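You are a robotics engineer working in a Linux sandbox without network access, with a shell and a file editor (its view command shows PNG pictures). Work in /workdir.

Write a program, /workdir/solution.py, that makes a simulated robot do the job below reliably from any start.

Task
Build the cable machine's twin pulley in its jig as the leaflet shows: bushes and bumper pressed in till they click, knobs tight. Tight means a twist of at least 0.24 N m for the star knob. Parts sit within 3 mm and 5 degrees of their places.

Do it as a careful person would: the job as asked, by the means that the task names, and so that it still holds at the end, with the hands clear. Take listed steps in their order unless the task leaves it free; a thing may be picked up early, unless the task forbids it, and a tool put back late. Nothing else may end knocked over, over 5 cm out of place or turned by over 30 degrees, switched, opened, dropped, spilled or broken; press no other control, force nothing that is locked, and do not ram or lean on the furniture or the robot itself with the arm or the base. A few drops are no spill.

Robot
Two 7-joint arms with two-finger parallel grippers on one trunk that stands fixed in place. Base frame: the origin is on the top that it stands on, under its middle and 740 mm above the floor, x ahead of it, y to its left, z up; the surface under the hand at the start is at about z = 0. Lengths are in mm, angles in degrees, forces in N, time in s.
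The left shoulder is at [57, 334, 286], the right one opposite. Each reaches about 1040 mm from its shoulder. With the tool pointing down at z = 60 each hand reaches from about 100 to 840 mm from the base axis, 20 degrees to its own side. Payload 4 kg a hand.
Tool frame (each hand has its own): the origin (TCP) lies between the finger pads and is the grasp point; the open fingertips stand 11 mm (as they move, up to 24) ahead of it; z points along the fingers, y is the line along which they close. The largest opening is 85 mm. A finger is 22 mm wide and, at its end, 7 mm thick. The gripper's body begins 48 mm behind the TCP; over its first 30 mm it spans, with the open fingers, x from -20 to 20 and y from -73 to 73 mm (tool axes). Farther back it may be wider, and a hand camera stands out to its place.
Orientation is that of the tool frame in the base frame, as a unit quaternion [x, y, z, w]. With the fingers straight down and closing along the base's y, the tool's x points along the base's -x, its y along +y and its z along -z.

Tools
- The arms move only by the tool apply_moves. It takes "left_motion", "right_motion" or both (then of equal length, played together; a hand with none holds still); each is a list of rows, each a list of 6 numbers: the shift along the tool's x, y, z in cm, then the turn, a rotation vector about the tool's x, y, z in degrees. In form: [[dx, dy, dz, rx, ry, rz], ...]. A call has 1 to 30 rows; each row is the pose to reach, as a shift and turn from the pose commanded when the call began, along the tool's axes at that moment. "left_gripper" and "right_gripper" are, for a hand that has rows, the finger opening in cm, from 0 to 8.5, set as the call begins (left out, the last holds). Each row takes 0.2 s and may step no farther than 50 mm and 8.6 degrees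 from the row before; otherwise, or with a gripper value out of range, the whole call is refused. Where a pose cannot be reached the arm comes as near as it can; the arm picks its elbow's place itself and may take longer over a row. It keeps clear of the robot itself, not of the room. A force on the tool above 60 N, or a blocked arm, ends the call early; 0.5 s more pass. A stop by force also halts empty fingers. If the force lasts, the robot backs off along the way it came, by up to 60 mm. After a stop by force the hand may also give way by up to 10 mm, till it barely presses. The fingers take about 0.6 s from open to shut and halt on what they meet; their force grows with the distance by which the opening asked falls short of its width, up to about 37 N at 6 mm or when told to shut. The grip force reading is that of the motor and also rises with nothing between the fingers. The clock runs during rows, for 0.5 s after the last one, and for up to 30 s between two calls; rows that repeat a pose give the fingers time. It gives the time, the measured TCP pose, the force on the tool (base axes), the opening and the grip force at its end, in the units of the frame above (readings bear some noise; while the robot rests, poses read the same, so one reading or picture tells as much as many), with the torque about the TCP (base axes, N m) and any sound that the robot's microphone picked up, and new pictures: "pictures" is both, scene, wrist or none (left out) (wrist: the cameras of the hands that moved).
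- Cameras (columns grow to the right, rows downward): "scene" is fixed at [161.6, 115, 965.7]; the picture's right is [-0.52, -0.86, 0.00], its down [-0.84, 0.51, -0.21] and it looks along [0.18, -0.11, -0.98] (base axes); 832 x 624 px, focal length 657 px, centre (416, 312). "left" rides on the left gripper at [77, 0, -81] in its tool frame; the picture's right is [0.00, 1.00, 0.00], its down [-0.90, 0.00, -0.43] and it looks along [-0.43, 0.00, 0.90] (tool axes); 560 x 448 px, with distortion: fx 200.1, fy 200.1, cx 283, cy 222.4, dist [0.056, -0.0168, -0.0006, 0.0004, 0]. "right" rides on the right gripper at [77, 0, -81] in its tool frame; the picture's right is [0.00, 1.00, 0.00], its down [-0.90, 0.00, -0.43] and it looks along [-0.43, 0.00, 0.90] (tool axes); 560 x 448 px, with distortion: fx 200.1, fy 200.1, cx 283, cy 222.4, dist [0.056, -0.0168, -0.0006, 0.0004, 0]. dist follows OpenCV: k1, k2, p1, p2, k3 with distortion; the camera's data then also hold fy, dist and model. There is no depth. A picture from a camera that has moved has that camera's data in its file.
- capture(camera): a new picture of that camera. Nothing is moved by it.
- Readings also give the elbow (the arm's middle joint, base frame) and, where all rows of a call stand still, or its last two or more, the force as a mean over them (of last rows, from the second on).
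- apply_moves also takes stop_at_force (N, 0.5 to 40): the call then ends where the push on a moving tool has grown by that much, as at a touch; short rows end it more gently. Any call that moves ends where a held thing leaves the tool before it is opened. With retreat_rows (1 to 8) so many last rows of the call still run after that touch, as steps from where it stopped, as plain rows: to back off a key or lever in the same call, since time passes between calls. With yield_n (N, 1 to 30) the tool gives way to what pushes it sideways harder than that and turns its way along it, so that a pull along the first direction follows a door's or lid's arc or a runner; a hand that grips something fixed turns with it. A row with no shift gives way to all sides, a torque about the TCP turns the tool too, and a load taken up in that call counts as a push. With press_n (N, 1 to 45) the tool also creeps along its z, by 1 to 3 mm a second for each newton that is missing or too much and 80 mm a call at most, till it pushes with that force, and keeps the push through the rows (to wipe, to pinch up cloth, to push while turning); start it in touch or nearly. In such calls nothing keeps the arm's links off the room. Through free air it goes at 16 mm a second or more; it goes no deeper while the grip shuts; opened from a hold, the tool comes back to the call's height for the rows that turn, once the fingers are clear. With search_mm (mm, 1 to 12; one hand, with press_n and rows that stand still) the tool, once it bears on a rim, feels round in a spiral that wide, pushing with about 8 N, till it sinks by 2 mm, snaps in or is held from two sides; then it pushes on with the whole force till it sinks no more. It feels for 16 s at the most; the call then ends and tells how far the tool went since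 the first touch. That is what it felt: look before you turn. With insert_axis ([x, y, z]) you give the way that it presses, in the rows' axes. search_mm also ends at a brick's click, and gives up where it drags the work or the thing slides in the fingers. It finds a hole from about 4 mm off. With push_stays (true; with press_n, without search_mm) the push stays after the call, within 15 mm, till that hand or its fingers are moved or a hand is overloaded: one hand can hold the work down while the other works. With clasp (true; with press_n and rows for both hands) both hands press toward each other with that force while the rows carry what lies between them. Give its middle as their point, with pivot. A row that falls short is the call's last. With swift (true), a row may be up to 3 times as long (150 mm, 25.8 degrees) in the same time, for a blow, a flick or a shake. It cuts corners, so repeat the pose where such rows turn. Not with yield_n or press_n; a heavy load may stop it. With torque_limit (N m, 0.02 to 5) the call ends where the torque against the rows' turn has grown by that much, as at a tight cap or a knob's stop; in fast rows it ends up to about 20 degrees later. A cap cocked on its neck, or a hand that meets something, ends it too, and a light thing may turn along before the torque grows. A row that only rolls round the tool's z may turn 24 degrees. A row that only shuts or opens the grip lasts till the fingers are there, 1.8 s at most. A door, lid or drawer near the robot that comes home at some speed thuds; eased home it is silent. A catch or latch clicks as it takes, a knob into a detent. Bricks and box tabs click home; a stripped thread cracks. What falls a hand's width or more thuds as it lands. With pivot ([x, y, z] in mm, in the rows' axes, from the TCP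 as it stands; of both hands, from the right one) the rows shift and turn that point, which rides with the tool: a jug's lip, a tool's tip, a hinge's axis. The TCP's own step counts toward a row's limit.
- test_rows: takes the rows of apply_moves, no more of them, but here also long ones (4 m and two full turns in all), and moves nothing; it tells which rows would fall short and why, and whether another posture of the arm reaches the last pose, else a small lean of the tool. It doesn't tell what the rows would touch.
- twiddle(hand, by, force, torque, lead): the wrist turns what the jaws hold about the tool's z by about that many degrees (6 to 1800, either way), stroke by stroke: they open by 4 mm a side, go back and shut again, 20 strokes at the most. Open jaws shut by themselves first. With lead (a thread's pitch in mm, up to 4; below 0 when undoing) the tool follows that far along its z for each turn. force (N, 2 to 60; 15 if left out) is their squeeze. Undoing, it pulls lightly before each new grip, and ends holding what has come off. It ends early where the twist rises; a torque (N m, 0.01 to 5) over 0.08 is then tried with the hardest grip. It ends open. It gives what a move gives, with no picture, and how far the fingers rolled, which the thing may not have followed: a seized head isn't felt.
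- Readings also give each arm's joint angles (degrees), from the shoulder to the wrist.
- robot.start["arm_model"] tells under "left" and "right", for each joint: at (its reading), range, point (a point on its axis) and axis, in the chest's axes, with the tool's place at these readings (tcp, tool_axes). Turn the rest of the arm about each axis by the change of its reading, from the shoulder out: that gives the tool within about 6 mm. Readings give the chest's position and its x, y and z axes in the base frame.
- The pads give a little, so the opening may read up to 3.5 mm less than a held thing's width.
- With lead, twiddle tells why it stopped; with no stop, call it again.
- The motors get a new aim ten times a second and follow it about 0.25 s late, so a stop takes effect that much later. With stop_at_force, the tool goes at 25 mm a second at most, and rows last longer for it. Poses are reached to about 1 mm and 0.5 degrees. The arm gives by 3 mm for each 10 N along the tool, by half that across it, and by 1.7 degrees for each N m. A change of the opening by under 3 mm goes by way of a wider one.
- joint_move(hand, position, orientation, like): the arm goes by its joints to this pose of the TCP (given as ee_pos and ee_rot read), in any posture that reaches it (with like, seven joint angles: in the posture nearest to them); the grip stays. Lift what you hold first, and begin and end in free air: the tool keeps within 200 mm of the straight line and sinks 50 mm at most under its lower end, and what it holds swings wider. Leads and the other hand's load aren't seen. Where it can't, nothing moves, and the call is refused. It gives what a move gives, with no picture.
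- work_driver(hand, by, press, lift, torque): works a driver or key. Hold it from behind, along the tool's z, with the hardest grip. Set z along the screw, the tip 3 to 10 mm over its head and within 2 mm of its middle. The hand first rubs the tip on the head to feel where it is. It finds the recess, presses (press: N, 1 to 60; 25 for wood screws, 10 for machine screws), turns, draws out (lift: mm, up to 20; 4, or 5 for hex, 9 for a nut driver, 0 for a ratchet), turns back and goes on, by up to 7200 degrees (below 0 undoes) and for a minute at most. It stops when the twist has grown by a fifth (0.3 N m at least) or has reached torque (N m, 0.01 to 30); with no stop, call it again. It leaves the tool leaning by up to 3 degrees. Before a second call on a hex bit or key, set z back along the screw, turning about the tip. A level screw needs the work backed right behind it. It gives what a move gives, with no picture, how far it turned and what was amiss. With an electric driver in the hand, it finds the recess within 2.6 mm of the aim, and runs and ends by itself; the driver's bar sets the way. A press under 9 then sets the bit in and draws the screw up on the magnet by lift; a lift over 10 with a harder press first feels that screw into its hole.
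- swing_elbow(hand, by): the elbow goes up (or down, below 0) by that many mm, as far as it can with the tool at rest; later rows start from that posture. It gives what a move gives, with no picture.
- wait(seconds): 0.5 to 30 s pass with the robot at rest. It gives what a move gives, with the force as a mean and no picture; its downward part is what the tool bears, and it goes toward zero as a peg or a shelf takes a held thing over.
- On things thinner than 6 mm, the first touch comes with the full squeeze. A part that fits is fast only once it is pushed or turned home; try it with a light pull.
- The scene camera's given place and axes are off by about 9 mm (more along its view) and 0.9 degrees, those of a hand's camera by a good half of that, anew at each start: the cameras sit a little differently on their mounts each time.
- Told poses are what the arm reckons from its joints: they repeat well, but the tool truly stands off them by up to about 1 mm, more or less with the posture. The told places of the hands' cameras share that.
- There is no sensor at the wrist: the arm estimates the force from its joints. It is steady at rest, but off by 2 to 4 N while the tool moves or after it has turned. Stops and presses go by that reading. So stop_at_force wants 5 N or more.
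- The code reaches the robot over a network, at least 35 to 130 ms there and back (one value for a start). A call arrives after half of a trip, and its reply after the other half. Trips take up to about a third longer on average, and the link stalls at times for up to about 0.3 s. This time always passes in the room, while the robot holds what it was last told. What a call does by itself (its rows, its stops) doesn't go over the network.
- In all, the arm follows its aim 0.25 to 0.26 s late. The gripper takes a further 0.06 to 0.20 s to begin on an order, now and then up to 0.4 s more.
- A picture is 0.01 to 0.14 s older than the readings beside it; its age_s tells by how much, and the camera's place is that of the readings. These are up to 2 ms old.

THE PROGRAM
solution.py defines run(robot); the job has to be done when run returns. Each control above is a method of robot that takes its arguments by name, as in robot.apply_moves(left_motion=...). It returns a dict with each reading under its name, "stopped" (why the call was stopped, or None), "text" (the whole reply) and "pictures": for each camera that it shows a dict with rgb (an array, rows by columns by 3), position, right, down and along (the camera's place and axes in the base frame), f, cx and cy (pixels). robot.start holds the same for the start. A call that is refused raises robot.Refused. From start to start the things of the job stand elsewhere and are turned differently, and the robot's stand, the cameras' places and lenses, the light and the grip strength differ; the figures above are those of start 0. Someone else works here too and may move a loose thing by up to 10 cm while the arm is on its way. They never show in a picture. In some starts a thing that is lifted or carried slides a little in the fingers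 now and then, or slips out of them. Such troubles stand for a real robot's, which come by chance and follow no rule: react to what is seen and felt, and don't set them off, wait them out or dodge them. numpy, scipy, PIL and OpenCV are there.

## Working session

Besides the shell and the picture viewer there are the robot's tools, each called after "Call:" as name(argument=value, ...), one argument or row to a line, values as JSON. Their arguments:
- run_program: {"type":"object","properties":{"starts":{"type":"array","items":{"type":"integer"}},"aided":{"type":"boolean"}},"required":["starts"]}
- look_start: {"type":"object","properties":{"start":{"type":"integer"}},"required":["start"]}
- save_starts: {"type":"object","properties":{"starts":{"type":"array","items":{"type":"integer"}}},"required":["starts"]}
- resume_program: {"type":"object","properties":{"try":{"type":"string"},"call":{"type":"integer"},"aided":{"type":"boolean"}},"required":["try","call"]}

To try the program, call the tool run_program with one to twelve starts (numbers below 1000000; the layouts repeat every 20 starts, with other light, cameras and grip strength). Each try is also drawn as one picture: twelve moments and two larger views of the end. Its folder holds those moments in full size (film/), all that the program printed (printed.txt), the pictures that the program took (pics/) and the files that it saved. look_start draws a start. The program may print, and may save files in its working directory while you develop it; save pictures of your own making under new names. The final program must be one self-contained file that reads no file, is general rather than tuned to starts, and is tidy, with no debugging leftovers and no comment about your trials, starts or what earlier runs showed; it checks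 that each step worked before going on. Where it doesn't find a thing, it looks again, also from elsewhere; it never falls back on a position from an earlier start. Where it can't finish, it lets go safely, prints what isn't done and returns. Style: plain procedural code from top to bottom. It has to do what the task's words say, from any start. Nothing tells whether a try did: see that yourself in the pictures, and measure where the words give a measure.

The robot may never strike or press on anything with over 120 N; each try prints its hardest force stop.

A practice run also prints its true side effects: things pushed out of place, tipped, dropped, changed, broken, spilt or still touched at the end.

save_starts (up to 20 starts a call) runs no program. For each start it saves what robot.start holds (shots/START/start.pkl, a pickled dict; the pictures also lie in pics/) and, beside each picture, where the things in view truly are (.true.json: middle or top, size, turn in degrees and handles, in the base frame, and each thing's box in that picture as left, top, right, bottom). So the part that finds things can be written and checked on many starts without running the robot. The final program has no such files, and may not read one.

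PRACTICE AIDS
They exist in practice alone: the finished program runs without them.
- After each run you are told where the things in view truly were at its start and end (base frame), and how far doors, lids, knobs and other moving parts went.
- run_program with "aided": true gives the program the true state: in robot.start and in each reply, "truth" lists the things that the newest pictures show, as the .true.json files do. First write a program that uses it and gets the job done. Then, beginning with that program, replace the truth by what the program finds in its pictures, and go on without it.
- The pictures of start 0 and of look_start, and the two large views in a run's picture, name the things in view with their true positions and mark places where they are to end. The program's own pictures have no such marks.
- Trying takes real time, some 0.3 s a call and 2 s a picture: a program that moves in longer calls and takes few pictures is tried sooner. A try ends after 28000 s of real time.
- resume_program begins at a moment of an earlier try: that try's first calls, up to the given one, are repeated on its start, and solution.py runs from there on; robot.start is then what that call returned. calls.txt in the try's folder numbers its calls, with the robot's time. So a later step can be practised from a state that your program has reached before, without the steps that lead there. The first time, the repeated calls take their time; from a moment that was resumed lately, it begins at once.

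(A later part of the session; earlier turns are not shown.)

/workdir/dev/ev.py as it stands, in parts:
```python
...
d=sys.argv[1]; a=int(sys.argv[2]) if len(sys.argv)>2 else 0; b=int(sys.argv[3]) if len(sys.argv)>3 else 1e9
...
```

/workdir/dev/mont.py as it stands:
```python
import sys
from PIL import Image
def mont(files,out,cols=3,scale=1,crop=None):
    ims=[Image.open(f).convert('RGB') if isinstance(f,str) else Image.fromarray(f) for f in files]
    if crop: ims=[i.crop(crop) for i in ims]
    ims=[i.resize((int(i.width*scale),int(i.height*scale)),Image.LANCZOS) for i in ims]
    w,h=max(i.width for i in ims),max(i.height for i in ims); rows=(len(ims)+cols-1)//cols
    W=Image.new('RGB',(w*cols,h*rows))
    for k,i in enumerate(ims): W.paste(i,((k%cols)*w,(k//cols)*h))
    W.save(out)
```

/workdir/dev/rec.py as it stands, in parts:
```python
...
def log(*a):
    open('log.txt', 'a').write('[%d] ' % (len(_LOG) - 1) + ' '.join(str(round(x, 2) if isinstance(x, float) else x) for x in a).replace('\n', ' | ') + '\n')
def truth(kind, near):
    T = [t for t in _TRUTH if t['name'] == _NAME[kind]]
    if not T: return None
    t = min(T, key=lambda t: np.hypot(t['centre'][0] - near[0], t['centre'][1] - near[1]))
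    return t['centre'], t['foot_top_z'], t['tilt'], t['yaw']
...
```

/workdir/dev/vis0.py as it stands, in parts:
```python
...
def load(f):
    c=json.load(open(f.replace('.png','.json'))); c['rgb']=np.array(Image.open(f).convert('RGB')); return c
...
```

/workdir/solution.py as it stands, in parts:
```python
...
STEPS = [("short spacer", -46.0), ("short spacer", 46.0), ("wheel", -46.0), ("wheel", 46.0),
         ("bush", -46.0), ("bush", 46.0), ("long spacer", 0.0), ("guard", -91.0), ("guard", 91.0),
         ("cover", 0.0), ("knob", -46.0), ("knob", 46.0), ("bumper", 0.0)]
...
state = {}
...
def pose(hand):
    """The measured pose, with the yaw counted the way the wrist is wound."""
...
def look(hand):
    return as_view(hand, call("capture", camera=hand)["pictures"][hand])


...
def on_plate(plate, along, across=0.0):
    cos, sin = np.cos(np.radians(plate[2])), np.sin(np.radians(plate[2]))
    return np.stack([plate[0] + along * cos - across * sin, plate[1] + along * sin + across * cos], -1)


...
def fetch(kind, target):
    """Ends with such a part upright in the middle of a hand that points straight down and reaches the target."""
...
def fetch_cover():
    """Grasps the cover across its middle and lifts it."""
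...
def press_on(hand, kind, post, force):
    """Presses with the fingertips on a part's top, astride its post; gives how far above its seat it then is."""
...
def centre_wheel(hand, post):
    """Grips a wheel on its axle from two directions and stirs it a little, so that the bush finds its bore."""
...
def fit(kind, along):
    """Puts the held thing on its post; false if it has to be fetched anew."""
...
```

```bash
cd /workdir; cat src/h_handle.py
```

```text
# ---------------------------------------------------------------- picking up and putting down
# What a hand holds is noted with "foot", the point on which it is to rest, in the tool's frame,
# and with "pitch", the tool's lean at which it rests so.

def hands_for(*points):
    """The hands that may reach these points with the fingers straight down, the better one first."""
    def stretch(hand):
        return max(abs(from_shoulder(hand, point) - 460) for point in points)
    return sorted((hand for hand in SIDE if all(235 < from_shoulder(hand, point) < 720 for point in points)),
                  key=lambda hand: stretch(hand) - 60 * (hand == state["working"]))


def strain(hand, goal):
    """How awkward a pose is for the arm; infinite where it isn't worth trying."""
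    wrist, eye = goal[:3] + [[0, 0, -280], CAMERA_MOUNT] @ tool_axes(*goal[3:]).T
    own, other = from_shoulder(hand, wrist), min(from_shoulder(OTHER[hand], point) for point in (wrist, eye))
    if not 235 < own < 720 or other < 130:
        return np.inf
    return (max(abs(own - 470) - 130, 0) + max(200 - other, 0)) / 12 + abs(goal[3] - SIDE[hand] * 90) / 30 + abs(goal[4]) / 8


def yaws_at(hand, point):
    """The yaws at which the wrist is well within its range there."""
    return azimuth(hand, point) + SIDE[hand] * np.arange(30.0, 295.0, 8.0)


def working_yaw(hand, plate):
    """The yaw at which the fingers close across a plate."""
    return SIDE[hand] * 90 + wrap(plate[2] - 90, 180)


def grasp_yaws(hand, part, pitch):
    """A lying part is grasped across its axis; to be stood up, with the fingers leaning toward its foot."""
    yaws = yaws_at(hand, part["place"])
    if not lying(part):
        return yaws
    one_way = pitch == TURNING_PITCH and not like_ends(part["kind"])
    across = heading_of(part["axis"]) + np.arange(-540, 541, 360 if one_way else 180)
    return across[(across >= yaws.min()) & (across <= yaws.max())]


def next_foot(part, yaw, pitch):
    """The point on which a part will rest when it is put down from this grasp, and the tool's lean then."""
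    size, middle = PARTS[part["kind"]], middle_of(part)
    if pitch != TURNING_PITCH:
        return raised(middle, part["floor"]), pitch
    if lying(part):
        return middle - lying_axis(part["kind"], yaw + 180) * size["height"] / 2, pitch + 90 - size.get("tilt", 0)
    return middle + about_z(yaw)[:, 0] * size["width"] / 2, pitch + 90


def grasp_pose(part, yaw, pitch):
    """Where the tool is when it holds a part, so that the fingers clear the bench then and at the putting down."""
    size, axes, lean = PARTS[part["kind"]], tool_axes(yaw, pitch), abs(np.sin(np.radians(pitch)))
    point = next_foot(part, yaw, pitch)[0]
    if pitch == TURNING_PITCH:
        point = point - about_z(yaw)[:, 0] * (np.clip(size["grip"], 3, 7) if lying(part) else max(size["width"] / 2 - 13, 3))
        aside, height = -11.0, 2 + 22 * lean
    else:
        aside = -6.0 * np.clip(pitch / 20, -1, 1)
        height = max(size["grip"] * upright(part), 2 + (11 - abs(aside)) * lean)
    return np.r_[raised(point, part["floor"] + height) - axes @ [aside, 0, tip_reach(size["width"])], yaw, pitch]


def backed_off(goal, rise):
    """The pose so much higher on the way out of a grasp: straight up, or slanting back where the tool leans far."""
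    way = UP - (goal[4] > 35) * tool_axes(*goal[3:])[:, 2]
    return goal + np.r_[way * rise / way[2], 0, 0]


def in_sight(room, tool_pose, point):
    """Whether nothing stands between the camera and this point."""
    eye = tool_pose[:3] + tool_axes(*tool_pose[3:]) @ CAMERA_MOUNT
    return room_at(room, point + np.linspace(0.02, 1, 40)[:, None] * (eye - point) + 2 * UP).min() > 6


def grasp_poses(hand, part, pitches, makeshift):
    """The proper grasps at these leans; or the makeshift ones, which are askew, off the middle or higher up."""
    if not makeshift:
        return [grasp_pose(part, yaw, pitch) for pitch in pitches for yaw in grasp_yaws(hand, part, pitch)]
    size = PARTS[part["kind"]]
    spare = middle_height(part["kind"], part["axis"]) - 3.5 if lying(part) else size["height"] - 3 - size["grip"]
    return [grasp_pose(part, yaw, pitch) + np.r_[about_z(yaw) @ [aside, 0, rise], 0, 0]
            for pitch in pitches for yaw in yaws_at(hand, part["place"])
            for aside in (0, -6, 6) for rise in (0, 2.5, 5, 10, 15, 22) if rise <= spare]


def grasp_options(hand, part, room, goals):
    """Those of the grasps that have room, with their openings, the best first."""
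    size, options = PARTS[part["kind"]], []
    for goal in [goal for goal in goals if strain(hand, goal) < np.inf and clearance(room, [goal], size["width"]) > 0]:
        skew = min(abs(about_z(goal[3])[:, 1] @ part["axis"]), 1)
        span = size["height"] * skew + size["width"] * np.sqrt(1 - skew ** 2)
        flaws = abs(span - size["width"]) / 2 + np.linalg.norm(goal - grasp_pose(part, *goal[3:])) / 2 + strain(hand, goal)
        for spare in (16, 8):
            gap = clearance(room, [backed_off(goal, z) for z in (0, 30, 70)], span + spare)
            if gap > 2:
                seen = in_sight(room, backed_off(goal, 70), np.r_[part["place"], extent(part)[1]])
                options.append((min(gap, 14) + spare / 3 + 20 * seen - flaws, goal, span + spare))
    return [option[1:] for option in sorted(options, key=lambda option: -option[0])]


def plan_grasp(part, target):
    """A hand, a grasp, an opening and a path to it: one that rights a fallen part, else straight down, else leaning."""
    room, tried = free_room(part), list(state["failed"])
    hands = dict.fromkeys(hands_for(part["place"], target) + hands_for(part["place"]) + list(SIDE))
    choices = [([TURNING_PITCH], False)] * int(part["floor"] < 2 and not upright(part))
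    choices += [([0], False), ([15, -15, 28, -25], False), ([0], True), ([42, 55], False), ([65], False), ([20, -20], True)]
    for pitches, makeshift in choices:
        for hand in hands:
            limit = len(tried) + 4
            for goal, opening in grasp_options(hand, part, room, grasp_poses(hand, part, pitches, makeshift)):
                if len(tried) < limit and all(name != hand or np.abs(goal - other).max() > 12 for name, other in tried):
                    tried.append((hand, goal))
                    use(hand)
                    path = route(hand, backed_off(goal, 150 - goal[2]), room, opening, goal)
                    if path:
                        return hand, goal, opening, path
    return None


def close_on(hand, *widths):
    """Shuts the fingers; true if they then hold something about as wide as one of these."""
    move(hand, pose(hand), opening=0, rest=1)
    return min(widths) - 8 < reading(hand, "opening") < max(widths) + 4


def note_held(hand, kind, foot, pitch, yaw):
    place, axes = tool(hand)
    state["held"] = {"kind": kind, "hand": hand, "foot": axes.T @ (foot - place) * [1, 0, 1], "pitch": pitch, "yaw": yaw,
                     "opening": reading(hand, "opening"), "view": look(hand)}


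def still_held():
    held = state["held"]
    if held and reading(held["hand"], "opening") < held["opening"] - 8:
        log('LOST', held["kind"], pose(held["hand"]), state["reply"]["text"][:200])
        state.update(held=None, lost_at=pose(held["hand"])[:2])
    return state["held"] is not None


def let_go(hand, opening, z=150.0):
    move(hand, pose(hand), opening=opening, rest=1)
    move(hand, raised(pose(hand), max(z, pose(hand)[2])))
    state["held"] = None


def forget(part):
    state["loose"] = [other for other in state["loose"] if other is not part]


def give_up_on(part):
    forget(part)
    state["lost_at"] = part["place"]


def look_for(view, part):
    """Corrects a part's place from a close look; where it has gone from there, looks for it round about."""
    if part["standing"]:
        place, score = pinpoint([view], part["kind"], part["place"])
    else:
        middles = at_height(grid(part["place"], 4, 1.0).reshape(-1, 2), middle_of(part)[2])
        scores = shape_scores([view], part["kind"], part["axis"], middles, 0.6)
        place, score = middles[scores.argmax(), :2], scores.max()
    log('look', part["kind"], part["place"], place, score)
    if score > (0.26 if part["standing"] else 0.18):
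        part["place"] = place
        return True
    patch = grid(part["place"], 150, 1.0)
    others = [other["place"] for other in state["loose"] if other is not part]
    spots = [place for _, place in peaks(likeness([view], part["kind"], patch), patch, 0.4)
             if not on_jig(place) and not on_cover(place, -6) and all(np.linalg.norm(place - other) > 10 for other in others)]
    log('moved', spots)
    if spots and part["standing"]:
        part["place"] = spots[0]
    else:
        give_up_on(part)
    return False


def grasp(hand, part, goal, opening):
    """Goes down over a part, shuts the fingers on it and lifts; true if they then hold it."""
    width, above = PARTS[part["kind"]]["width"], backed_off(goal, 27 if part["standing"] else 40)
    move(hand, above, rest=1)
    settle(hand, above)
    stopped = move(hand, goal, step=5, stop_at_force=8)["stopped"]
    if not stopped and arrived(hand, goal) and close_on(hand, width, width if part["standing"] else opening - 8):
        turn = wrap(SIDE[hand] * 60 + 180 - heading_of(part["axis"])) if lying(part) and goal[4] != TURNING_PITCH else 0
        note_held(hand, part["kind"], *next_foot(part, *goal[3:]), goal[3] + turn)
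        state["held"].update(standing=part["standing"], axis=tool(hand)[1].T @ part["axis"])
        log('closed', reading(hand, "opening"), pose(hand), state["held"]["foot"], truth(part["kind"], goal))
        forget(part)
    else:
        log('grasp failed', pose(hand) - goal, reading(hand, "opening"), stopped)
        move(hand, pose(hand), opening=opening, rest=1)
    move(hand, backed_off(pose(hand), 90), step=25)
    return still_held()


def pick_up(part, target):
    """Grasps and lifts a part; true if it is then in the hand."""
    plan = plan_grasp(part, target)
    if plan is None and "cover" in wanted() and part["floor"] < 2 and on_cover(part["place"], 15):
        shift_cover(-np.sign(plate_coordinates(state["stand"], part["place"])[0]))
        plan = plan_grasp(part, target)
    if plan is None and part["standing"]:
        raise RuntimeError(f"no way to reach the {part['kind']}")
    if plan is None:
        log('NO PLAN')
        state["failed"].append((None, part["place"]))
        give_up_on(part)
        return False
    hand, goal, opening, path = plan
    way_back, planned_at = [*path[::-1], pose(hand)], part["place"]
    log('plan', hand, goal, opening, len(path))
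    if not travel(hand, *path, backed_off(goal, 70), opening=opening, rest=2):
        state["failed"].append((hand, goal))
        return False
    if look_for(look(hand), part):
        if grasp(hand, part, goal + np.r_[part["place"] - planned_at, 0, 0, 0], opening):
            return True
        part["misses"] = part.get("misses", 0) + 1
        if part["misses"] > 1:
            state["failed"].append((hand, goal))
            give_up_on(part)
    elif not part["standing"]:
        state["failed"].append((hand, goal))
    if goal[4]:
        move(hand, *way_back)
    return False


def holding_at(point, z, yaw):
    """The pose at which the held thing has its foot at this point and height."""
    held = state["held"]
    return np.r_[np.r_[point[:2], z] - tool_axes(yaw, held["pitch"]) @ held["foot"], yaw, held["pitch"]]


def set_down(hand, goal):
    """Lowers the held thing until it bears on what is under it."""
    move(hand, goal + [0, 0, 18, 0, 0], step=30, rest=1)
    if still_held():
        settle(hand, goal + [0, 0, 18, 0, 0])
        move(hand, goal - [0, 0, 1, 0, 0], step=3, stop_at_force=5)
    return still_held()


def find_again(held, spot, goal):
    """Notes how a part lies that has been put down; a wheel on its rim looks the same from both sides."""
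    if held["standing"]:
        state["loose"].append({"kind": held["kind"], "place": spot, "floor": 0, "axis": UP, "standing": True})
        return
    count, state["lost_at"] = len(state["loose"]), spot
    examine([spot])
    for part in state["loose"][count:]:
        if part["kind"] == "wheel" and lying(part) and part["axis"] @ tool_axes(*goal[3:]) @ held["axis"] < 0:
            part["axis"] = -part["axis"]


def put_down():
    """Sets the held part on a free spot within easy reach."""
    held, room = state["held"], free_room()
    hand, opening = held["hand"], held["opening"] + 12
    spots = BENCH[::8, ::8].reshape(-1, 2)
    merit = np.minimum(room[0, ::8, ::8].ravel(), 70) - np.linalg.norm(spots - pose(hand)[:2], axis=1) / 12
    easy = (np.abs(np.linalg.norm(spots - SHOULDER[hand][:2], axis=1) - 400) < 110) & (spots[:, 0] > 170)
    easy &= (spots[:, 0] < state["frame"][0] + 40) & (np.abs(spots[:, 1] - state["frame"][1]) < 330)
    for spot in spots[np.argsort(-(merit - 1000 * ~easy))[:60:3]]:
        goals = [holding_at(spot, 0, yaw) for yaw in yaws_at(hand, spot)[::2]]
        goals = [goal for goal in goals if strain(hand, goal) < np.inf and clearance(room, [goal], opening) > 6]
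        goals.sort(key=lambda goal: strain(hand, goal) + abs(wrap(goal[3] - held["yaw"])) / (60 if held["pitch"] else 10))
        for goal in goals[:4:2]:
            path = route(hand, goal + [0, 0, 90, 0, 0], room, opening, goal)
            if not path:
                continue
            way_back = [*path[::-1], pose(hand)]
            log('put down', goal, len(path))
            move(hand, *path, step=30)
            if arrived(hand, path[-1]) and set_down(hand, goal):
                log('  bears', pose(hand) - goal)
                let_go(hand, opening, path[-1][2])
                if goal[4]:
                    move(hand, *way_back)
                find_again(held, spot, goal)
                return
            move(hand, *way_back)
            if not still_held():
                return
    raise RuntimeError(f"no free spot for the {held['kind']}")


def search(kind):
    """Looks for a missing part: on the bench near its loss, on the jig and the cover, farther off, from elsewhere and,
    if it is low enough, under each end of the cover. Failing that, takes the best of the doubtful finds."""
    spots = survey()
    doubtful = examine([spot for spot in spots if from_loss(spot) < 300])
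    if state["lost_at"] is not None:
        stations = [on_plate(state[plate], along) for plate in ("frame", "cover") for along in (-85, 0, 85)]
        doubtful += examine(sorted(stations, key=from_loss), 33)
    examine([spot for spot in spots if from_loss(spot) >= 300])
    if kind in missing():
        doubtful += examine([spot for spot in survey(elsewhere=True) if from_loss(spot) < 300])
    for way in (1, -1):
        if kind in missing() and PARTS[kind]["height"] < PLATE_HEIGHTS["cover"][0]:
            shift_cover(way)
            examine([spot for spot in survey() if on_cover(spot, 60)])
    if kind in missing():
        doubtful = [part for part in doubtful if part["kind"] == kind and part["score"] > 0.17]
        if state["lost_at"] is None or not doubtful:
            raise RuntimeError(f"a {kind} is nowhere to be seen")
        note_found(max(doubtful, key=score_of))


def fetch(kind, target):
    """Ends with such a part upright in the middle of a hand that points straight down and reaches the target."""
    for _ in range(12):
        if kind in missing():
            search(kind)
        parts = [part for part in state["loose"] if part["kind"] == kind]
        part = min(parts, key=lambda part: np.linalg.norm(part["place"] - target) + 1000 * part["standing"])
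        if pick_up(part, target):
            held = state["held"]
            if held["standing"] and held["pitch"] == 0 and abs(held["foot"][0]) < 3 and held["hand"] in hands_for(target):
                return
            put_down()
    raise RuntimeError(f"the {kind} can't be picked up")


def look_at_cover(hand):
    """Corrects the cover's place from a close look; gives the height of its underside, or None if it isn't there."""
    view = look(hand)
    fits = [(*fit_plate(view, "cover", state["cover"], (z, z + COVER["height"]), (14, 8, 4, 2.5, 2)), z)
            for z in (PLATE_HEIGHTS["cover"][0], 0.0)]
    cover, share, underside = max(fits, key=lambda fit: fit[1])
    log('cover', state["cover"], fits)
    if share < 0.72:
        return None
    state["cover"] = cover
    return underside


def fetch_cover():
    """Grasps the cover across its middle and lifts it."""
    opening = COVER["width"] + 8
    for _ in range(5):
        hand = (hands_for(state["cover"], state["frame"]) or hands_for(state["frame"]))[0]
        use(hand)
        path = route(hand, np.r_[state["cover"][:2], 130, working_yaw(hand, state["cover"]), 0], free_room("cover"), opening)
        if path is None:
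            break
        move(hand, *path, opening=opening, rest=2)
        underside = look_at_cover(hand)
        if underside is None:
            find_cover()
            continue
        cover = state["cover"]
        goal = np.r_[cover[:2], max(underside + COVER["grip"], 1) + tip_reach(COVER["width"]), working_yaw(hand, cover), 0]
        move(hand, goal + [0, 0, 18, 0, 0], rest=1)
        settle(hand, goal + [0, 0, 18, 0, 0])
        if move(hand, goal, step=5, stop_at_force=8)["stopped"] or not close_on(hand, COVER["width"]):
            let_go(hand, opening)
            continue
        note_held(hand, "cover", np.r_[cover[:2], underside], 0, goal[3])
        move(hand, raised(pose(hand), goal[2] + 80), step=20)
        if still_held():
            return
    raise RuntimeError("the cover can't be picked up")


def lay_cover(along):
    """Lays the held cover on its stand, so far along it from its middle."""
    hand, middle = state["held"]["hand"], on_plate(state["stand"], along)
    goal = holding_at(middle, PLATE_HEIGHTS["cover"][0], working_yaw(hand, state["stand"]))
    move(hand, raised(goal, pose(hand)[2]), step=20)
    if set_down(hand, goal):
        state["cover"] = np.r_[middle, state["stand"][2]]
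        let_go(hand, COVER["width"] + 8)


def shift_cover(way):
    """Moves the cover along its stand, to bare what lies under one of its ends."""
    fetch_cover()
    lay_cover(30 * way)
```

```bash
cd /workdir; cat src/i_fit.py; cat dev/rec.py; cat dev/exp_jig.py; cat dev/t_rec.py; cat build.sh final.sh
```

```text
# ---------------------------------------------------------------- fitting the parts

def foot_height():
    place, axes = tool(state["held"]["hand"])
    return (place + axes @ state["held"]["foot"])[2]


def top_face(view, slide):
    """The edges on the held thing's top, supposing that it has slid so far down in the fingers."""
    held = state["held"]
    size = PARTS.get(held["kind"], COVER)
    disc = grid((0, 0), size["width"] / 2 + 2, 0.5)
    points = view["tool_place"] + (at_height(disc, slide - size["height"]) + held["foot"]) @ view["tool_axes"].T
    edges = edge_directions(sample(view, project(view, points))[0], 0.5)
    edges = edges[np.linalg.norm(disc, axis=-1) < (7 if held["kind"] == "cover" else size["width"] / 2 + 0.5)].ravel()
    return edges / np.linalg.norm(edges)


def allow_for_slide():
    """Compares the held thing with the picture taken as it was grasped."""
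    held = state["held"]
    view, before, slides = look(held["hand"]), top_face(held["view"], 0), np.arange(-5, 16, 0.5)
    match = np.array([before @ top_face(view, slide) for slide in slides])
    log('  slide', slides[match.argmax()], match.max(), match[np.abs(slides) <= 1].max(), pose(held["hand"]), held["foot"], truth(held["kind"], pose(held["hand"])))
    if match.max() > max(match[np.abs(slides) <= 1].max() + 0.08, 0.35):
        held.update(foot=held["foot"] + [0, 0, slides[match.argmax()]], view=view)


def thread_on(aim):
    """Lowers the held thing onto its post, feeling for the hole where it meets something; true once it is down."""
    hand, kind = state["held"]["hand"], state["held"]["kind"]
    release = PARTS.get(kind, COVER)["release"]
    far_enough = 42 if kind == "bush" else release + 1.5
    for searching in (False, True, False, True, False):
        if searching:
            reply = call("apply_moves", **{f"{hand}_motion": [[0] * 6] * 2}, press_n=8, search_mm=4)
            aim = np.r_[pose(hand)[:2], aim[2:]]
        else:
            reply = move(hand, raised(aim, pose(hand)[2] + release - 1.5 - foot_height()), step=3.5, stop_at_force=6)
        log('  search' if searching else '  lower', round(foot_height(), 1), (reply["stopped"] or "")[28:70], pose(hand) - aim, reading(hand, "opening"))
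        if not still_held():
            return False
        if foot_height() > far_enough:
            allow_for_slide()
        if foot_height() < far_enough or "snap" in reply["text"]:
            return True
    return False


def press_on(hand, kind, post, force):
    """Presses with the fingertips on a part's top, astride its post; gives how far above its seat it then is."""
    size = PARTS.get(kind, COVER)
    opening = size["bore"] + 2.5
    seated = np.r_[post, size["seat"] + size["height"] + tip_reach(opening), working_yaw(hand, state["frame_for"][hand]), 0]
    above = raised(seated, max(max(POSTS.values()), size["release"] + size["height"] + 8) + 4 + tip_reach(opening))
    move(hand, raised(pose(hand), above[2]))
    move(hand, above, opening=opening, rest=2)
    settle(hand, above)
    reply = move(hand, seated - [0, 0, 3 + force / 3, 0, 0], step=3, stop_at_force=force)
    excess = pose(hand)[2] - seated[2]
    log('  press', round(excess, 1), "snap" in reply["text"], (reply["stopped"] or "")[28:70], reading(hand, "ft_force"))
    move(hand, raised(pose(hand), above[2]))
    return excess


def centre_wheel(hand, post):
    """Grips a wheel on its axle from two directions and stirs it a little, so that the bush finds its bore."""
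    size = PARTS["wheel"]
    z, opening = size["seat"] + 10 + tip_reach(size["width"]), size["width"] + 14
    stir = [[radius * np.cos(angle), radius * np.sin(angle), 0, 0, 0, 0]
            for radius in (0.1, 0.18) for angle in np.arange(14) * np.pi / 6] + [[0] * 6]
    for turn in (-40, 40):
        goal = np.r_[post, z, working_yaw(hand, state["frame_for"][hand]) + turn, 0]
        move(hand, raised(goal, z + 45), opening=opening, rest=2)
        settle(hand, raised(goal, z + 45))
        if not move(hand, goal, step=5, stop_at_force=8)["stopped"] and close_on(hand, size["width"]):
            call("apply_moves", **{f"{hand}_motion": [[float(value) for value in row] for row in stir]})
        let_go(hand, opening, z + 45)


def twists(hand, start, opening):
    """Turns clockwise from a pose in small steps with the fingers at this opening, and reads the twist after each."""
    move(hand, start)
    settle(hand, start)
    call("apply_moves", **{f"{hand}_motion": [[0] * 6] * 2, f"{hand}_gripper": opening / 10})
    found = [call("apply_moves", **{f"{hand}_motion": [[0, 0, 0, 0, 0, 4]]})[f"{hand}_ft_torque"][2] for _ in range(28)]
    call("apply_moves", **{f"{hand}_motion": [[0] * 6] * 2, f"{hand}_gripper": (PARTS["knob"]["width"] + 16) / 10})
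    return np.array(found)


def tighten(hand, post):
    """Screws a knob down, then turns on with a light grip that slips before the thread is overloaded,
    and measures the twist. False if no knob is on the post."""
    size = PARTS["knob"]
    opening, z = size["width"] + 16, size["seat"] + 6 + tip_reach(size["width"])
    start = np.r_[post, z, azimuth(hand, post) + SIDE[hand] * 160 + 110, 0]
    move(hand, pose(hand), opening=opening, rest=1)
    move(hand, np.r_[post, z + size["release"] - size["seat"] - 1, pose(hand)[3], 0], rest=1)
    if not close_on(hand, size["width"]):
        return False
    strength, twist = reading(hand, "finger_force"), 0.0
    for squeeze in (16, 18, 20, 22, 25):
        for _ in range(4 if twist < 0.2 else 0):
            reply = call("twiddle", hand=hand, by=1080, force=15, torque=KNOB_TORQUE, lead=KNOB_PITCH)
            log('  twiddle', round(pose(hand)[2] - z, 1), reply.get("fingers rolled"), reply["stopped"])
            if reply["stopped"]:
                break
        move(hand, pose(hand), opening=opening, rest=1)
        idle = twists(hand, start, opening)
        found = twists(hand, start, size["width"] - 0.8 - 6 * squeeze / strength) - idle
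        twist = np.sort(found)[-3:].mean()
        log('  twist', squeeze, strength, twist, (100 * found).round().astype(int))
        log('  knob', look(hand) and truth("knob", post))
        if twist > (KNOB_TIGHT + KNOB_TORQUE) / 2:
            return True
    raise RuntimeError("the knob doesn't get tight")


def seen_in_place(hand, kind, post):
    """Whether a picture shows the thing's edges where they belong."""
    view, size = look(hand), PARTS.get(kind, COVER)
    if kind == "cover":
        cover, share = fit_plate(view, "cover", state["frame_for"][hand], (size["seat"], size["seat"] + size["height"]), (3, 2))
        log('  seen', cover, share, truth(kind, post))
        return share > 0.75 and np.linalg.norm(cover[:2] - post) < 3
    patch = grid(post, size["width"] / 2 + 16, 0.5)
    edges = part_scores([view], kind, patch, size["seat"])[0]
    log('  seen', edges[np.linalg.norm(patch - post, axis=-1) < 2.5].max(), truth(kind, post))
    return edges[np.linalg.norm(patch - post, axis=-1) < 2.5].max() > 0.3


def press_home(hand, kind, post, force):
    """Presses a part down to its seat; false if there is none on the post."""
    excess = press_on(hand, kind, post, force)
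    if kind == "bush" and excess > 2.5:
        centre_wheel(hand, post)
        excess = press_on(hand, kind, post, force)
    if excess > 2.5:
        raise RuntimeError(f"the {kind} is stuck on its post")
    return excess > -2.5


def put_back():
    if state["held"]["kind"] == "cover":
        lay_cover(0)
    else:
        put_down()


def fit(kind, along):
    """Puts the held thing on its post; false if it has to be fetched anew."""
    size, hand = PARTS.get(kind, COVER), state["held"]["hand"]
    frame = state["frame_for"][hand]
    post, yaw = on_plate(frame, along), working_yaw(hand, frame)
    top = max(POSTS.values()) if kind == "cover" else POSTS[along]
    path = route(hand, holding_at(post, 92, yaw), free_room(), size["width"], holding_at(post, size["release"], yaw))
    if not path or not travel(hand, *path, step=35, rest=1):
        if still_held():
            put_back()
        state["working"] = None
        return False
    down = still_held()
    if down:
        allow_for_slide()
        aim = holding_at(post, top + 8, yaw)
        move(hand, aim, step=10, rest=1)
        settle(hand, aim)
        down = still_held() and thread_on(aim)
    if still_held() and not down:
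        move(hand, raised(pose(hand), aim[2] + 20), step=8)
        if still_held():
            put_back()
            return False
    state["held"] = None
    if kind == "knob":
        down = tighten(hand, post)
    let_go(hand, size["width"] + (16 if kind == "knob" else 9), pose(hand)[2] + size["height"] - size["grip"] + 14)
    if kind in ("bush", "bumper"):
        down = press_home(hand, kind, post, 38)
    elif kind != "knob":
        move(hand, raised(pose(hand), 150), rest=2)
        down = down and seen_in_place(hand, kind, post) or press_home(hand, kind, post, 8)
    move(hand, raised(pose(hand), 150))
    if kind == "knob":
        state["working"] = None
    log('after', down)
    return down


def build():
    stand_ready()
    find_frame()
    views = find_cover()
    calibrate_cameras(views)
    take_stock(views)
    log('stock', missing(), [(p["kind"], p["place"].round().tolist()) for p in state["loose"]])
    for kind, along in STEPS:
        log('====', kind, along, state["reply"]["time_s"])
        for _ in range(4):
            if kind == "cover":
                fetch_cover()
            else:
                fetch(kind, on_plate(state["frame"], along))
            if fit(kind, along):
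                break
        else:
            raise RuntimeError(f"the {kind} won't go on")
        state["done"] += 1


def stand_clear():
    """Sets down what is still held and takes both hands away from the work."""
    if still_held():
        hand = state["held"]["hand"]
        move(hand, raised(pose(hand), 20), step=5, stop_at_force=5)
        let_go(hand, reading(hand, "opening") + 10)
    stand_ready()


def run(robot):
    state.update(robot=robot, reply=robot.start, working=None, held=None, lost_at=None,
                 done=0, loose=[], failed=[], frame_for={}, leaflets=0,
                 offset={hand: np.zeros(3) for hand in SIDE}, mount={hand: np.zeros(6) for hand in SIDE})
    for stage in (build, stand_clear):
        try:
            stage()
        except (RuntimeError, robot.Refused) as trouble:
            print(f"Stopped: {trouble}.")
    if wanted():
        print(f"Not fitted: {', '.join(wanted())}.")

# ---- development wrapper
import pickle as _pk, traceback as _tb
_LOG = []
_TRUTH = []
_NAME = {'short spacer':'short spacer','wheel':'pulley wheel','bush':'brass bush','guard':'cable guard','long spacer':'long spacer','knob':'star knob','bumper':'rubber bumper','cover':'cover plate'}
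def log(*a):
    open('log.txt', 'a').write('[%d] ' % (len(_LOG) - 1) + ' '.join(str(round(x, 2) if isinstance(x, float) else x) for x in a).replace('\n', ' | ') + '\n')
def truth(kind, near):
    T = [t for t in _TRUTH if t['name'] == _NAME[kind]]
    if not T: return None
    t = min(T, key=lambda t: np.hypot(t['centre'][0] - near[0], t['centre'][1] - near[1]))
    return t['centre'], t['foot_top_z'], t['tilt'], t['yaw']
class _Rec:
    def __init__(s, r): s.r = r; s.start = r.start; s.Refused = r.Refused
    def __getattr__(s, n):
        f = getattr(s.r, n)
        def g(**k):
            r = f(**k)
            if r.get('pictures') and 'truth' in r: _TRUTH[:] = r['truth']
            _LOG.append((n, k, {a: b for a, b in r.items() if a != 'pictures'}, {c: {a: b for a, b in p.items() if a != 'rgb'} for c, p in r.get('pictures', {}).items()}))
            if 'heard' in r.get('text', '') : log('   HEARD', r['text'][r['text'].index('heard'):][:60].split('\n')[0])
            if 'out of reach' in r.get('text', '') and n != 'test_rows': log('   OUT OF REACH', n, r['text'][:200])
            if r.get('stopped') and n == 'apply_moves' and 'stop_at_force' not in k and 'press_n' not in k: log('   STOPPED', r['stopped'])
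            return r
        return g
_run = run
def run(robot):
    np.set_printoptions(suppress=True, linewidth=200, precision=1)
    _LOG.append(('start', {}, {a: b for a, b in robot.start.items() if a != 'pictures'}, {}))
    try: _run(_Rec(robot))
    except Exception: print(_tb.format_exc())
    finally:
        _pk.dump(_LOG, open('log.pkl', 'wb'))
        _pk.dump({k: v for k, v in state.items() if k not in ('robot', 'reply', 'held')}, open('state.pkl', 'wb'))

# ---- experiment: drops over the jig
def which_start(robot):
    for n in range(20):
        s = _pk.load(open('/workdir/shots/%d/start.pkl' % n, 'rb'))
        if np.allclose(s['left_ee_pos'], robot.start['left_ee_pos'], atol=0.5) and np.allclose(s['right_ee_pos'], robot.start['right_ee_pos'], atol=0.5): return n
    return 0
_fit = fit; _examine = examine; _E = {}
def examine(spots, reach=0):
    kinds = missing(); n = len(state['loose'])
    _examine(spots, reach)
    for kind in kinds: log('  TRUE', kind, [(t['centre'], t['foot_top_z'], t['tilt'], t['yaw']) for t in _TRUTH if t['name'] == _NAME[kind]], 'FOUND' if len(state['loose']) > n else '')
    _pk.dump({k: v for k, v in state.items() if k not in ('robot', 'reply', 'held')}, open('state_%d.pkl' % (len(_LOG) - 1), 'wb'))
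def fit(kind, along):
    if not _E:
        n = which_start(state['robot']); _E['rng'] = np.random.default_rng(n + SEED)
        _E['drops'] = sorted(_E['rng'].choice([0, 1, 2, 3, 4, 5, 6, 7, 8, 10, 11, 12], 4, replace=False)); log('DROPS', n, _E['drops'])
    if state['done'] not in _E['drops']:
        done = _fit(kind, along)
        if done and not _E['drops']: raise RuntimeError('experiment over')
        return done
    _E['drops'].remove(state['done']); rng = _E['rng']; hand = state['held']['hand']; w = PARTS[kind]['width']
    point = on_plate(state['frame' if rng.random() < 0.85 else 'cover'], rng.uniform(-100, 100), rng.uniform(-30, 30))
    goal = holding_at(point, 92, working_yaw(hand, state['frame']))
    path = route(hand, goal, free_room(), w)
    if not path: return _fit(kind, along)
    move(hand, *path, step=35, rest=1)
    move(hand, pose(hand), opening=w + 10, rest=3); move(hand, pose(hand), opening=0, rest=2); still_held(); look(hand)
    log('DROP', kind, point, truth(kind, point))
    return False
"""recognise + grasp options on the saved cases: t_rec.py k"""
exec(open('/workdir/dev/off.py').read())
import time
cv2.setNumThreads(1)
def load_case(f):
    c=pickle.load(open(f,'rb')); state.update(c['state'])
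    for p in state['loose']: p['standing']=True
    for v in c['views']: v['image']=v['image'].astype(np.float32)
    return c
if __name__=='__main__':
  k=int(sys.argv[1]); out=sys.argv[2]; os.makedirs(out,exist_ok=True)
  for f in open('dev/cases.txt').read().split()[k::2]:
    g=out+'/'+os.path.basename(f)
    if os.path.exists(g): continue
    c=load_case(f); state['failed']=[]
    if not c['truth'] and not any(x in c['kinds'][0] for x in ('spacer','wheel','knob')): continue
    t=time.time(); p=recognise(c['views'],c['kinds'],c['spot'],33 if c['reach'] else 0); plan=None
    if p['score']>0.25:
        state['clutter'] &= np.linalg.norm(BENCH - p["place"], axis=-1) > extent(p)[0] + 11
        room=free_room(); choices = [([TURNING_PITCH], False)] * int(p["floor"] < 2 and not upright(p))+[([0], False), ([15, -15, 28, -25], False), ([0], True), ([42, 55], False), ([65], False), ([20, -20], True)]
        for ch in choices:
            o=sum((grasp_options(h,p,room,grasp_poses(h,p,*ch)) for h in SIDE),[])
            if o: plan=(ch[0][0],ch[1],len(o)); break
    pickle.dump(dict(part=p,plan=plan,truth=c['truth'],time=time.time()-t),open(g,'wb'))
#!/bin/sh
cd /workdir && cat src/*.py dev/rec.py > solution.py && python3 -m py_compile solution.py
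#!/bin/sh
# tidy build: src without the log( lines
cd /workdir && cat src/*.py | grep -v '^ *log(' > solution.py && python3 -m py_compile solution.py && grep -nE 'truth|log\(|open\(' solution.py; wc -l solution.py
```

```bash
cd /workdir; wc -w dev/cases.txt; ls dev/e3 | wc -l; cat dev/ev.py; cat dev/off.py; ls runs | tail -30
```

```text
184 dev/cases.txt
18
import sys,re
"""compact events of the recoveries in a run: ev.py RUN [from] [to]"""
d=sys.argv[1]; a=int(sys.argv[2]) if len(sys.argv)>2 else 0; b=int(sys.argv[3]) if len(sys.argv)>3 else 1e9
on=False; out=[]
for line in open(d+'/log.txt'):
    m=re.match(r'\[(\d+)\] (.*)',line); n=int(m[1]); t=m[2].strip()
    if not a<=n<=b: continue
    t=re.sub(r'array\(|\s+(?=[\],])|\.0\b|(?<=\d)\.(?!\d)','',t); t=re.sub(r'\s+',' ',t).replace('[ ','[')
    if t.startswith(('DROP ','LOST')): on=True
    if t.startswith('===='): on=False
    if not on: continue
    if t.startswith(('CLOSE','HEARD','lower','slide','twi','knob','seen','bears','after')): continue
    if t.startswith('LOST'): t=t[:50]
    if t.startswith('identify'): t=t[:t.index(']))')+1] if ']))' in t else t
    if t.startswith('survey'): t=t[:90]
    if t.startswith('closed'): t='closed '+t.split()[1]
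    out.append(f'{n} {t[:150]}')
print('\n'.join(out))
"""offline harness: loads src/*.py, gives views of a run"""
import glob, json, pickle, sys, os
import numpy as np
from PIL import Image
sys.path.insert(0,'/workdir/dev')
from mont import mont
np.set_printoptions(suppress=True,linewidth=200,precision=2)
for f in sorted(glob.glob('/workdir/src/*.py')): exec(compile(open(f).read(),f,'exec'))
def reset():
    state.update(bleed={},offset={h:np.zeros(3) for h in SIDE}, mount={h:np.zeros(6) for h in SIDE})
def load_run(d, keep=False, only=None):
    """returns views (with 'n' call number) and log"""
    if not keep: reset()
    log=pickle.load(open(d+'/log.pkl','rb'))
    files=sorted(f for f in glob.glob(d+'/pics/*.png') if not os.path.basename(f).startswith('000') and 'scene' not in f)
    files.sort(key=lambda f:(int(os.path.basename(f).split('_')[0]),f))
    views=[]; k=0
    for i,(n,kw,r,p) in enumerate(log):
        if 'left_ee_pos' in r: state['reply']=r
        for h in sorted(p):
            if h=='scene': continue
            if only is not None and not only(i): k+=1; continue
            pic=dict(p[h]); pic['rgb']=np.array(Image.open(files[k]).convert('RGB'))
            v=as_view(h,pic); v['file']=files[k]; v['rgb']=pic['rgb']; v['i']=i; v['truth']=r.get('truth',[]); v['opening']=reading(h,'opening'); k+=1
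            views.append(v)
    return views,log
def truth_of(views):
    T={}
    for v in views:
        for t in v['truth']: T[(t['name'],tuple(t['centre']))]=t
    return [T[k] for k in sorted(T)]
def u8(a,g=128): 
    a=np.clip(a*g,0,255).astype(np.uint8)
    return a if a.ndim==3 else np.dstack([a]*3)
RUNS=['runs/008_start18']+['runs/009_start%d'%i for i in (2,6,7,9,11,12,15)]
def log(*a): print(*a)
017_start2
017_start3
017_start5
017_start9
018_start20
018_start21
018_start22
018_start23
018_start24
018_start25
018_start26
018_start27
018_start28
018_start29
019_start19
020_start19
021_start19
022_start19
023_start0
023_start1
023_start10
023_start11
023_start2
023_start3
023_start4
023_start5
023_start6
023_start7
023_start8
023_start9
```

```bash
cd /workdir; python3 - <<'E'
s=open('dev/exp_jig.py').read()
s=s.replace("    _examine(spots, reach)\n","    result = _examine(spots, reach)\n").replace("open('state_%d.pkl' % (len(_LOG) - 1), 'wb'))\n","open('state_%d.pkl' % (len(_LOG) - 1), 'wb'))\n    return result\n")
s=s.replace("    for kind in kinds: log(","    for kind in kinds if len(spots) else []: log(")
open('dev/exp_jig.py','w').write(s)
s=open('dev/ev.py').read()
s=s.replace("('CLOSE','HEARD'","('HEARD'")
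s=s.replace("    if t.startswith('identify'): t=t[:t.index(']))')+1] if ']))' in t else t\n","    if t.startswith('CLOSE'): t=re.sub(r\"np.float64\\(|'\\w+': |[{}')]\",'',t); t=re.sub(r'(\\.\\d\\d)\\d+',r'\\1',t)\n")
open('dev/ev.py','w').write(s)
E
ls dev; cat runs/023_start10/log.txt | sed -n '/^\[19/,$p' | cut -c1-200 | head -30
```

```text
after.py
base0.py
cal0.py
calls.py
cases.txt
cfg.json
collect.py
d0.npy
drops.py
e1
e1.py
e2
e2.py
e3
e3.py
ed.py
ev.py
exp.py
exp_cover.py
exp_jig.py
exp_k.py
ik.py
inhand.py
jig
jig_coarse.py
jig_draw.py
jig_eval.py
jig_show.py
jigdata.py
leaf.pkl
m3.py
m5.py
mont.py
mounts.pkl
near.py
off.py
rec.py
slides.py
solution_v1.py
src_v2
src_v3
t17.py
t27.py
t9.py
t_c2.py
t_cal.py
t_cover.py
t_frame.py
t_id.py
t_jig.py
t_leaf.py
t_leaf2.py
t_m5.py
t_rec.py
t_ring.py
t_spot.py
t_stand.py
vis0.py
[194] closed 24.9 [ 392.3 -347.9   34.5  -88.5    0.1] [-0.2 -0.  34.5] ([393.0, -347.0, 15.0], [1.0, 29.0], 0, -137.0)
[198]   slide 5.0 0.8632672 0.36711293 [376.6 -86.3 126.4 -89.8   0.3] [-0.2 -0.  34.5] ([377.0, -86.0, 100.0], [86.0, 115.0], 2, -127.0)
[201]   lower 41.0 d): the force on the tool changed by as mu [  0.1  -0.5 -38.    0.2   0.2] 23.5
[209]   press 18.8 False d): the force on the tool changed by as mu [-1.1, 0.5, 4.1]
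[232]   press 18.4 False d): the force on the tool changed by as mu [-1.4, -0.7, 2.4]
```

```bash
cd /workdir; ls runs/020_start19 runs/023_start10 | head -50; cat dev/after.py | head -30; cat dev/exp_cover.py; ls
```

```text
runs/020_start19:
calls.txt
film
film.png
log.pkl
log.txt
pics
printed.txt
solution.py
state.pkl

runs/023_start10:
calls.txt
film
film.png
log.pkl
log.txt
pics
printed.txt
solution.py
state.pkl
state_131.pkl
exec(open('dev/off.py').read())
import re,collections
R=collections.defaultdict(list)
for d in ['runs/015_start%d'%s for s in (7,17,18,19)]+['runs/014_start%d'%s for s in (0,2,6,10,13,15)]:
    if not os.path.exists(d+'/state.pkl'): continue
    views,L=load_run(d); st=pickle.load(open(d+'/state.pkl','rb')); state.update(st)
    for l in open(d+'/log.txt'):
        m=re.match(r'\[(\d+)\] ==== ([a-z ]+) (-?[\d.]+)',l)
        if m: kind,along=m[2],float(m[3])
        m=re.match(r'\[(\d+)\] after True',l)
        if m and kind!='cover':
            v=[v for v in views if v['i']==int(m[1])]
            if not v: continue
            v=v[0]
            for tag,a in (('on',along),('off',-along)):
                if tag=='off' and along>=0: continue
                post=on_plate(state['frame_for'][v['hand']],a); patch=grid(post,45,0.5)
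                e,z=part_scores([v],kind,patch,PARTS[kind]['seat'])
                R[kind,tag].append(e[np.linalg.norm(patch-post,axis=-1)<2.5].max())
for k in sorted(R): print(k,np.sort(R[k]).round(2))

# ---- experiment: drop the cover during its carry (resumed just before the cover step)
def build():
    import json
    cfg = json.load(open('/workdir/dev/cfg.json'))
    cfg['d'] = cfg['ds'][0]; json.dump(dict(cfg, ds=cfg['ds'][1:]), open('/workdir/dev/cfg.json', 'w'))
    S = _pk.load(open('/workdir/runs/%s/state.pkl' % cfg['run'], 'rb'))
    state.update(S); state['cover'] = S['supports'].copy(); state['working'] = None
    state['fitted'] = [k for k, _ in STEPS[:9]]; state['wanted'] = [k for k, _ in STEPS[9:]]; state['loose'] = []
    fetch_cover()
    hand = state['held']['hand']; frame = state['frame_for'][hand]
    goal = holding_at(frame[:2], 92, working_yaw(hand, frame)); p = pose(hand)
    way = (p - goal) / np.linalg.norm((p - goal)[:2])
    move(hand, goal + way * cfg['d'], step=35)
    move(hand, goal, step=35, opening=58)
    move(hand, raised(pose(hand), 160)); state['held'] = None
    look(hand); log('DROP', cfg, truth('cover', goal))
    stand_ready(); bench_views()
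    use(hand)
    x, y, _ = state['frame']
    for turn in (10, 90, 170):
        move(hand, [x + 30, y, 170, SIDE[hand] * turn, 0], rest=2); look(hand)
def stand_clear(): pass
__pycache__
build.sh
dev
final.sh
pics
runs
shots
solution.py
src
start0
truth.py
v
```

```bash
cd /workdir; sed -n '/^\[19/,$p' runs/023_start10/log.txt | cut -c1-150 | head; grep -n '====' runs/023_start10/log.txt; sed -n 205,215p runs/023_start10/calls.txt | cut -c1-200
cat > dev/exp_res.py <<'E'

# ---- experiment: resumed with a saved state
def resumed(name, **more):
    S = _pk.load(open('/workdir/runs/' + name, 'rb'))
    state.update(S); state.update(more); state.setdefault('leaflets', 0)
    for p in state['loose']: p.setdefault('standing', True)
    state['failed'] = []
def go_on(last=13):
    for kind, along in STEPS[state['done']:last]:
        log('====', kind, along, state["reply"]["time_s"])
        for _ in range(4):
            if kind == "cover": fetch_cover()
            else: fetch(kind, on_plate(state["frame"], along))
            if fit(kind, along): break
        else: raise RuntimeError(f"the {kind} won't go on")
        state["done"] += 1
E
(cat src/*.py dev/rec.py dev/exp_res.py; cat <<'E'
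def build():
    resumed('023_start10/state.pkl')
    hand = state['working'] or 'right'; kind, along = STEPS[state['done']]; log(hand, kind, along)
    hand = 'right' if pose('right')[2] < 200 else 'left'; state['working'] = hand
    post = on_plate(state['frame_for'][hand], along)
    look(hand); log(truth('wheel', post), truth('bush', post), post)
    centre_wheel(hand, post)
    look(hand); log(truth('wheel', post), truth('bush', post))
    press_on(hand, kind, post, 38)
    look(hand); log(truth('wheel', post), truth('bush', post))
E
) > solution.py
```

```text
[194] closed 24.9 [ 392.3 -347.9   34.5  -88.5    0.1] [-0.2 -0.  34.5] ([393.0, -347.0, 15.0], [1.0, 29.0], 0, -137.0)
[198]   slide 5.0 0.8632672 0.36711293 [376.6 -86.3 126.4 -89.8   0.3] [-0.2 -0.  34.5] ([377.0, -86.0, 100.0], [86.0, 115.0], 2, -127.0)
[201]   lower 41.0 d): the force on the tool changed by as mu [  0.1  -0.5 -38.    0.2   0.2] 23.5
[209]   press 18.8 False d): the force on the tool changed by as mu [-1.1, 0.5, 4.1]
[232]   press 18.4 False d): the force on the tool changed by as mu [-1.4, -0.7, 2.4]
4:[40] ==== short spacer -46.0 68.6
13:[60] ==== short spacer 46.0 102.9
21:[86] ==== wheel -46.0 139.2
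38:[156] ==== wheel 46.0 240.9
46:[181] ==== bush -46.0 270.1
205 305.4 s apply_moves
206 306.4 s apply_moves
207 307.4 s apply_moves
208 308.4 s apply_moves
209 311.0 s apply_moves
210 311.8 s apply_moves
211 313.8 s apply_moves
212 314.7 s apply_moves
213 315.7 s apply_moves
214 316.6 s apply_moves
215 319.0 s apply_moves
```

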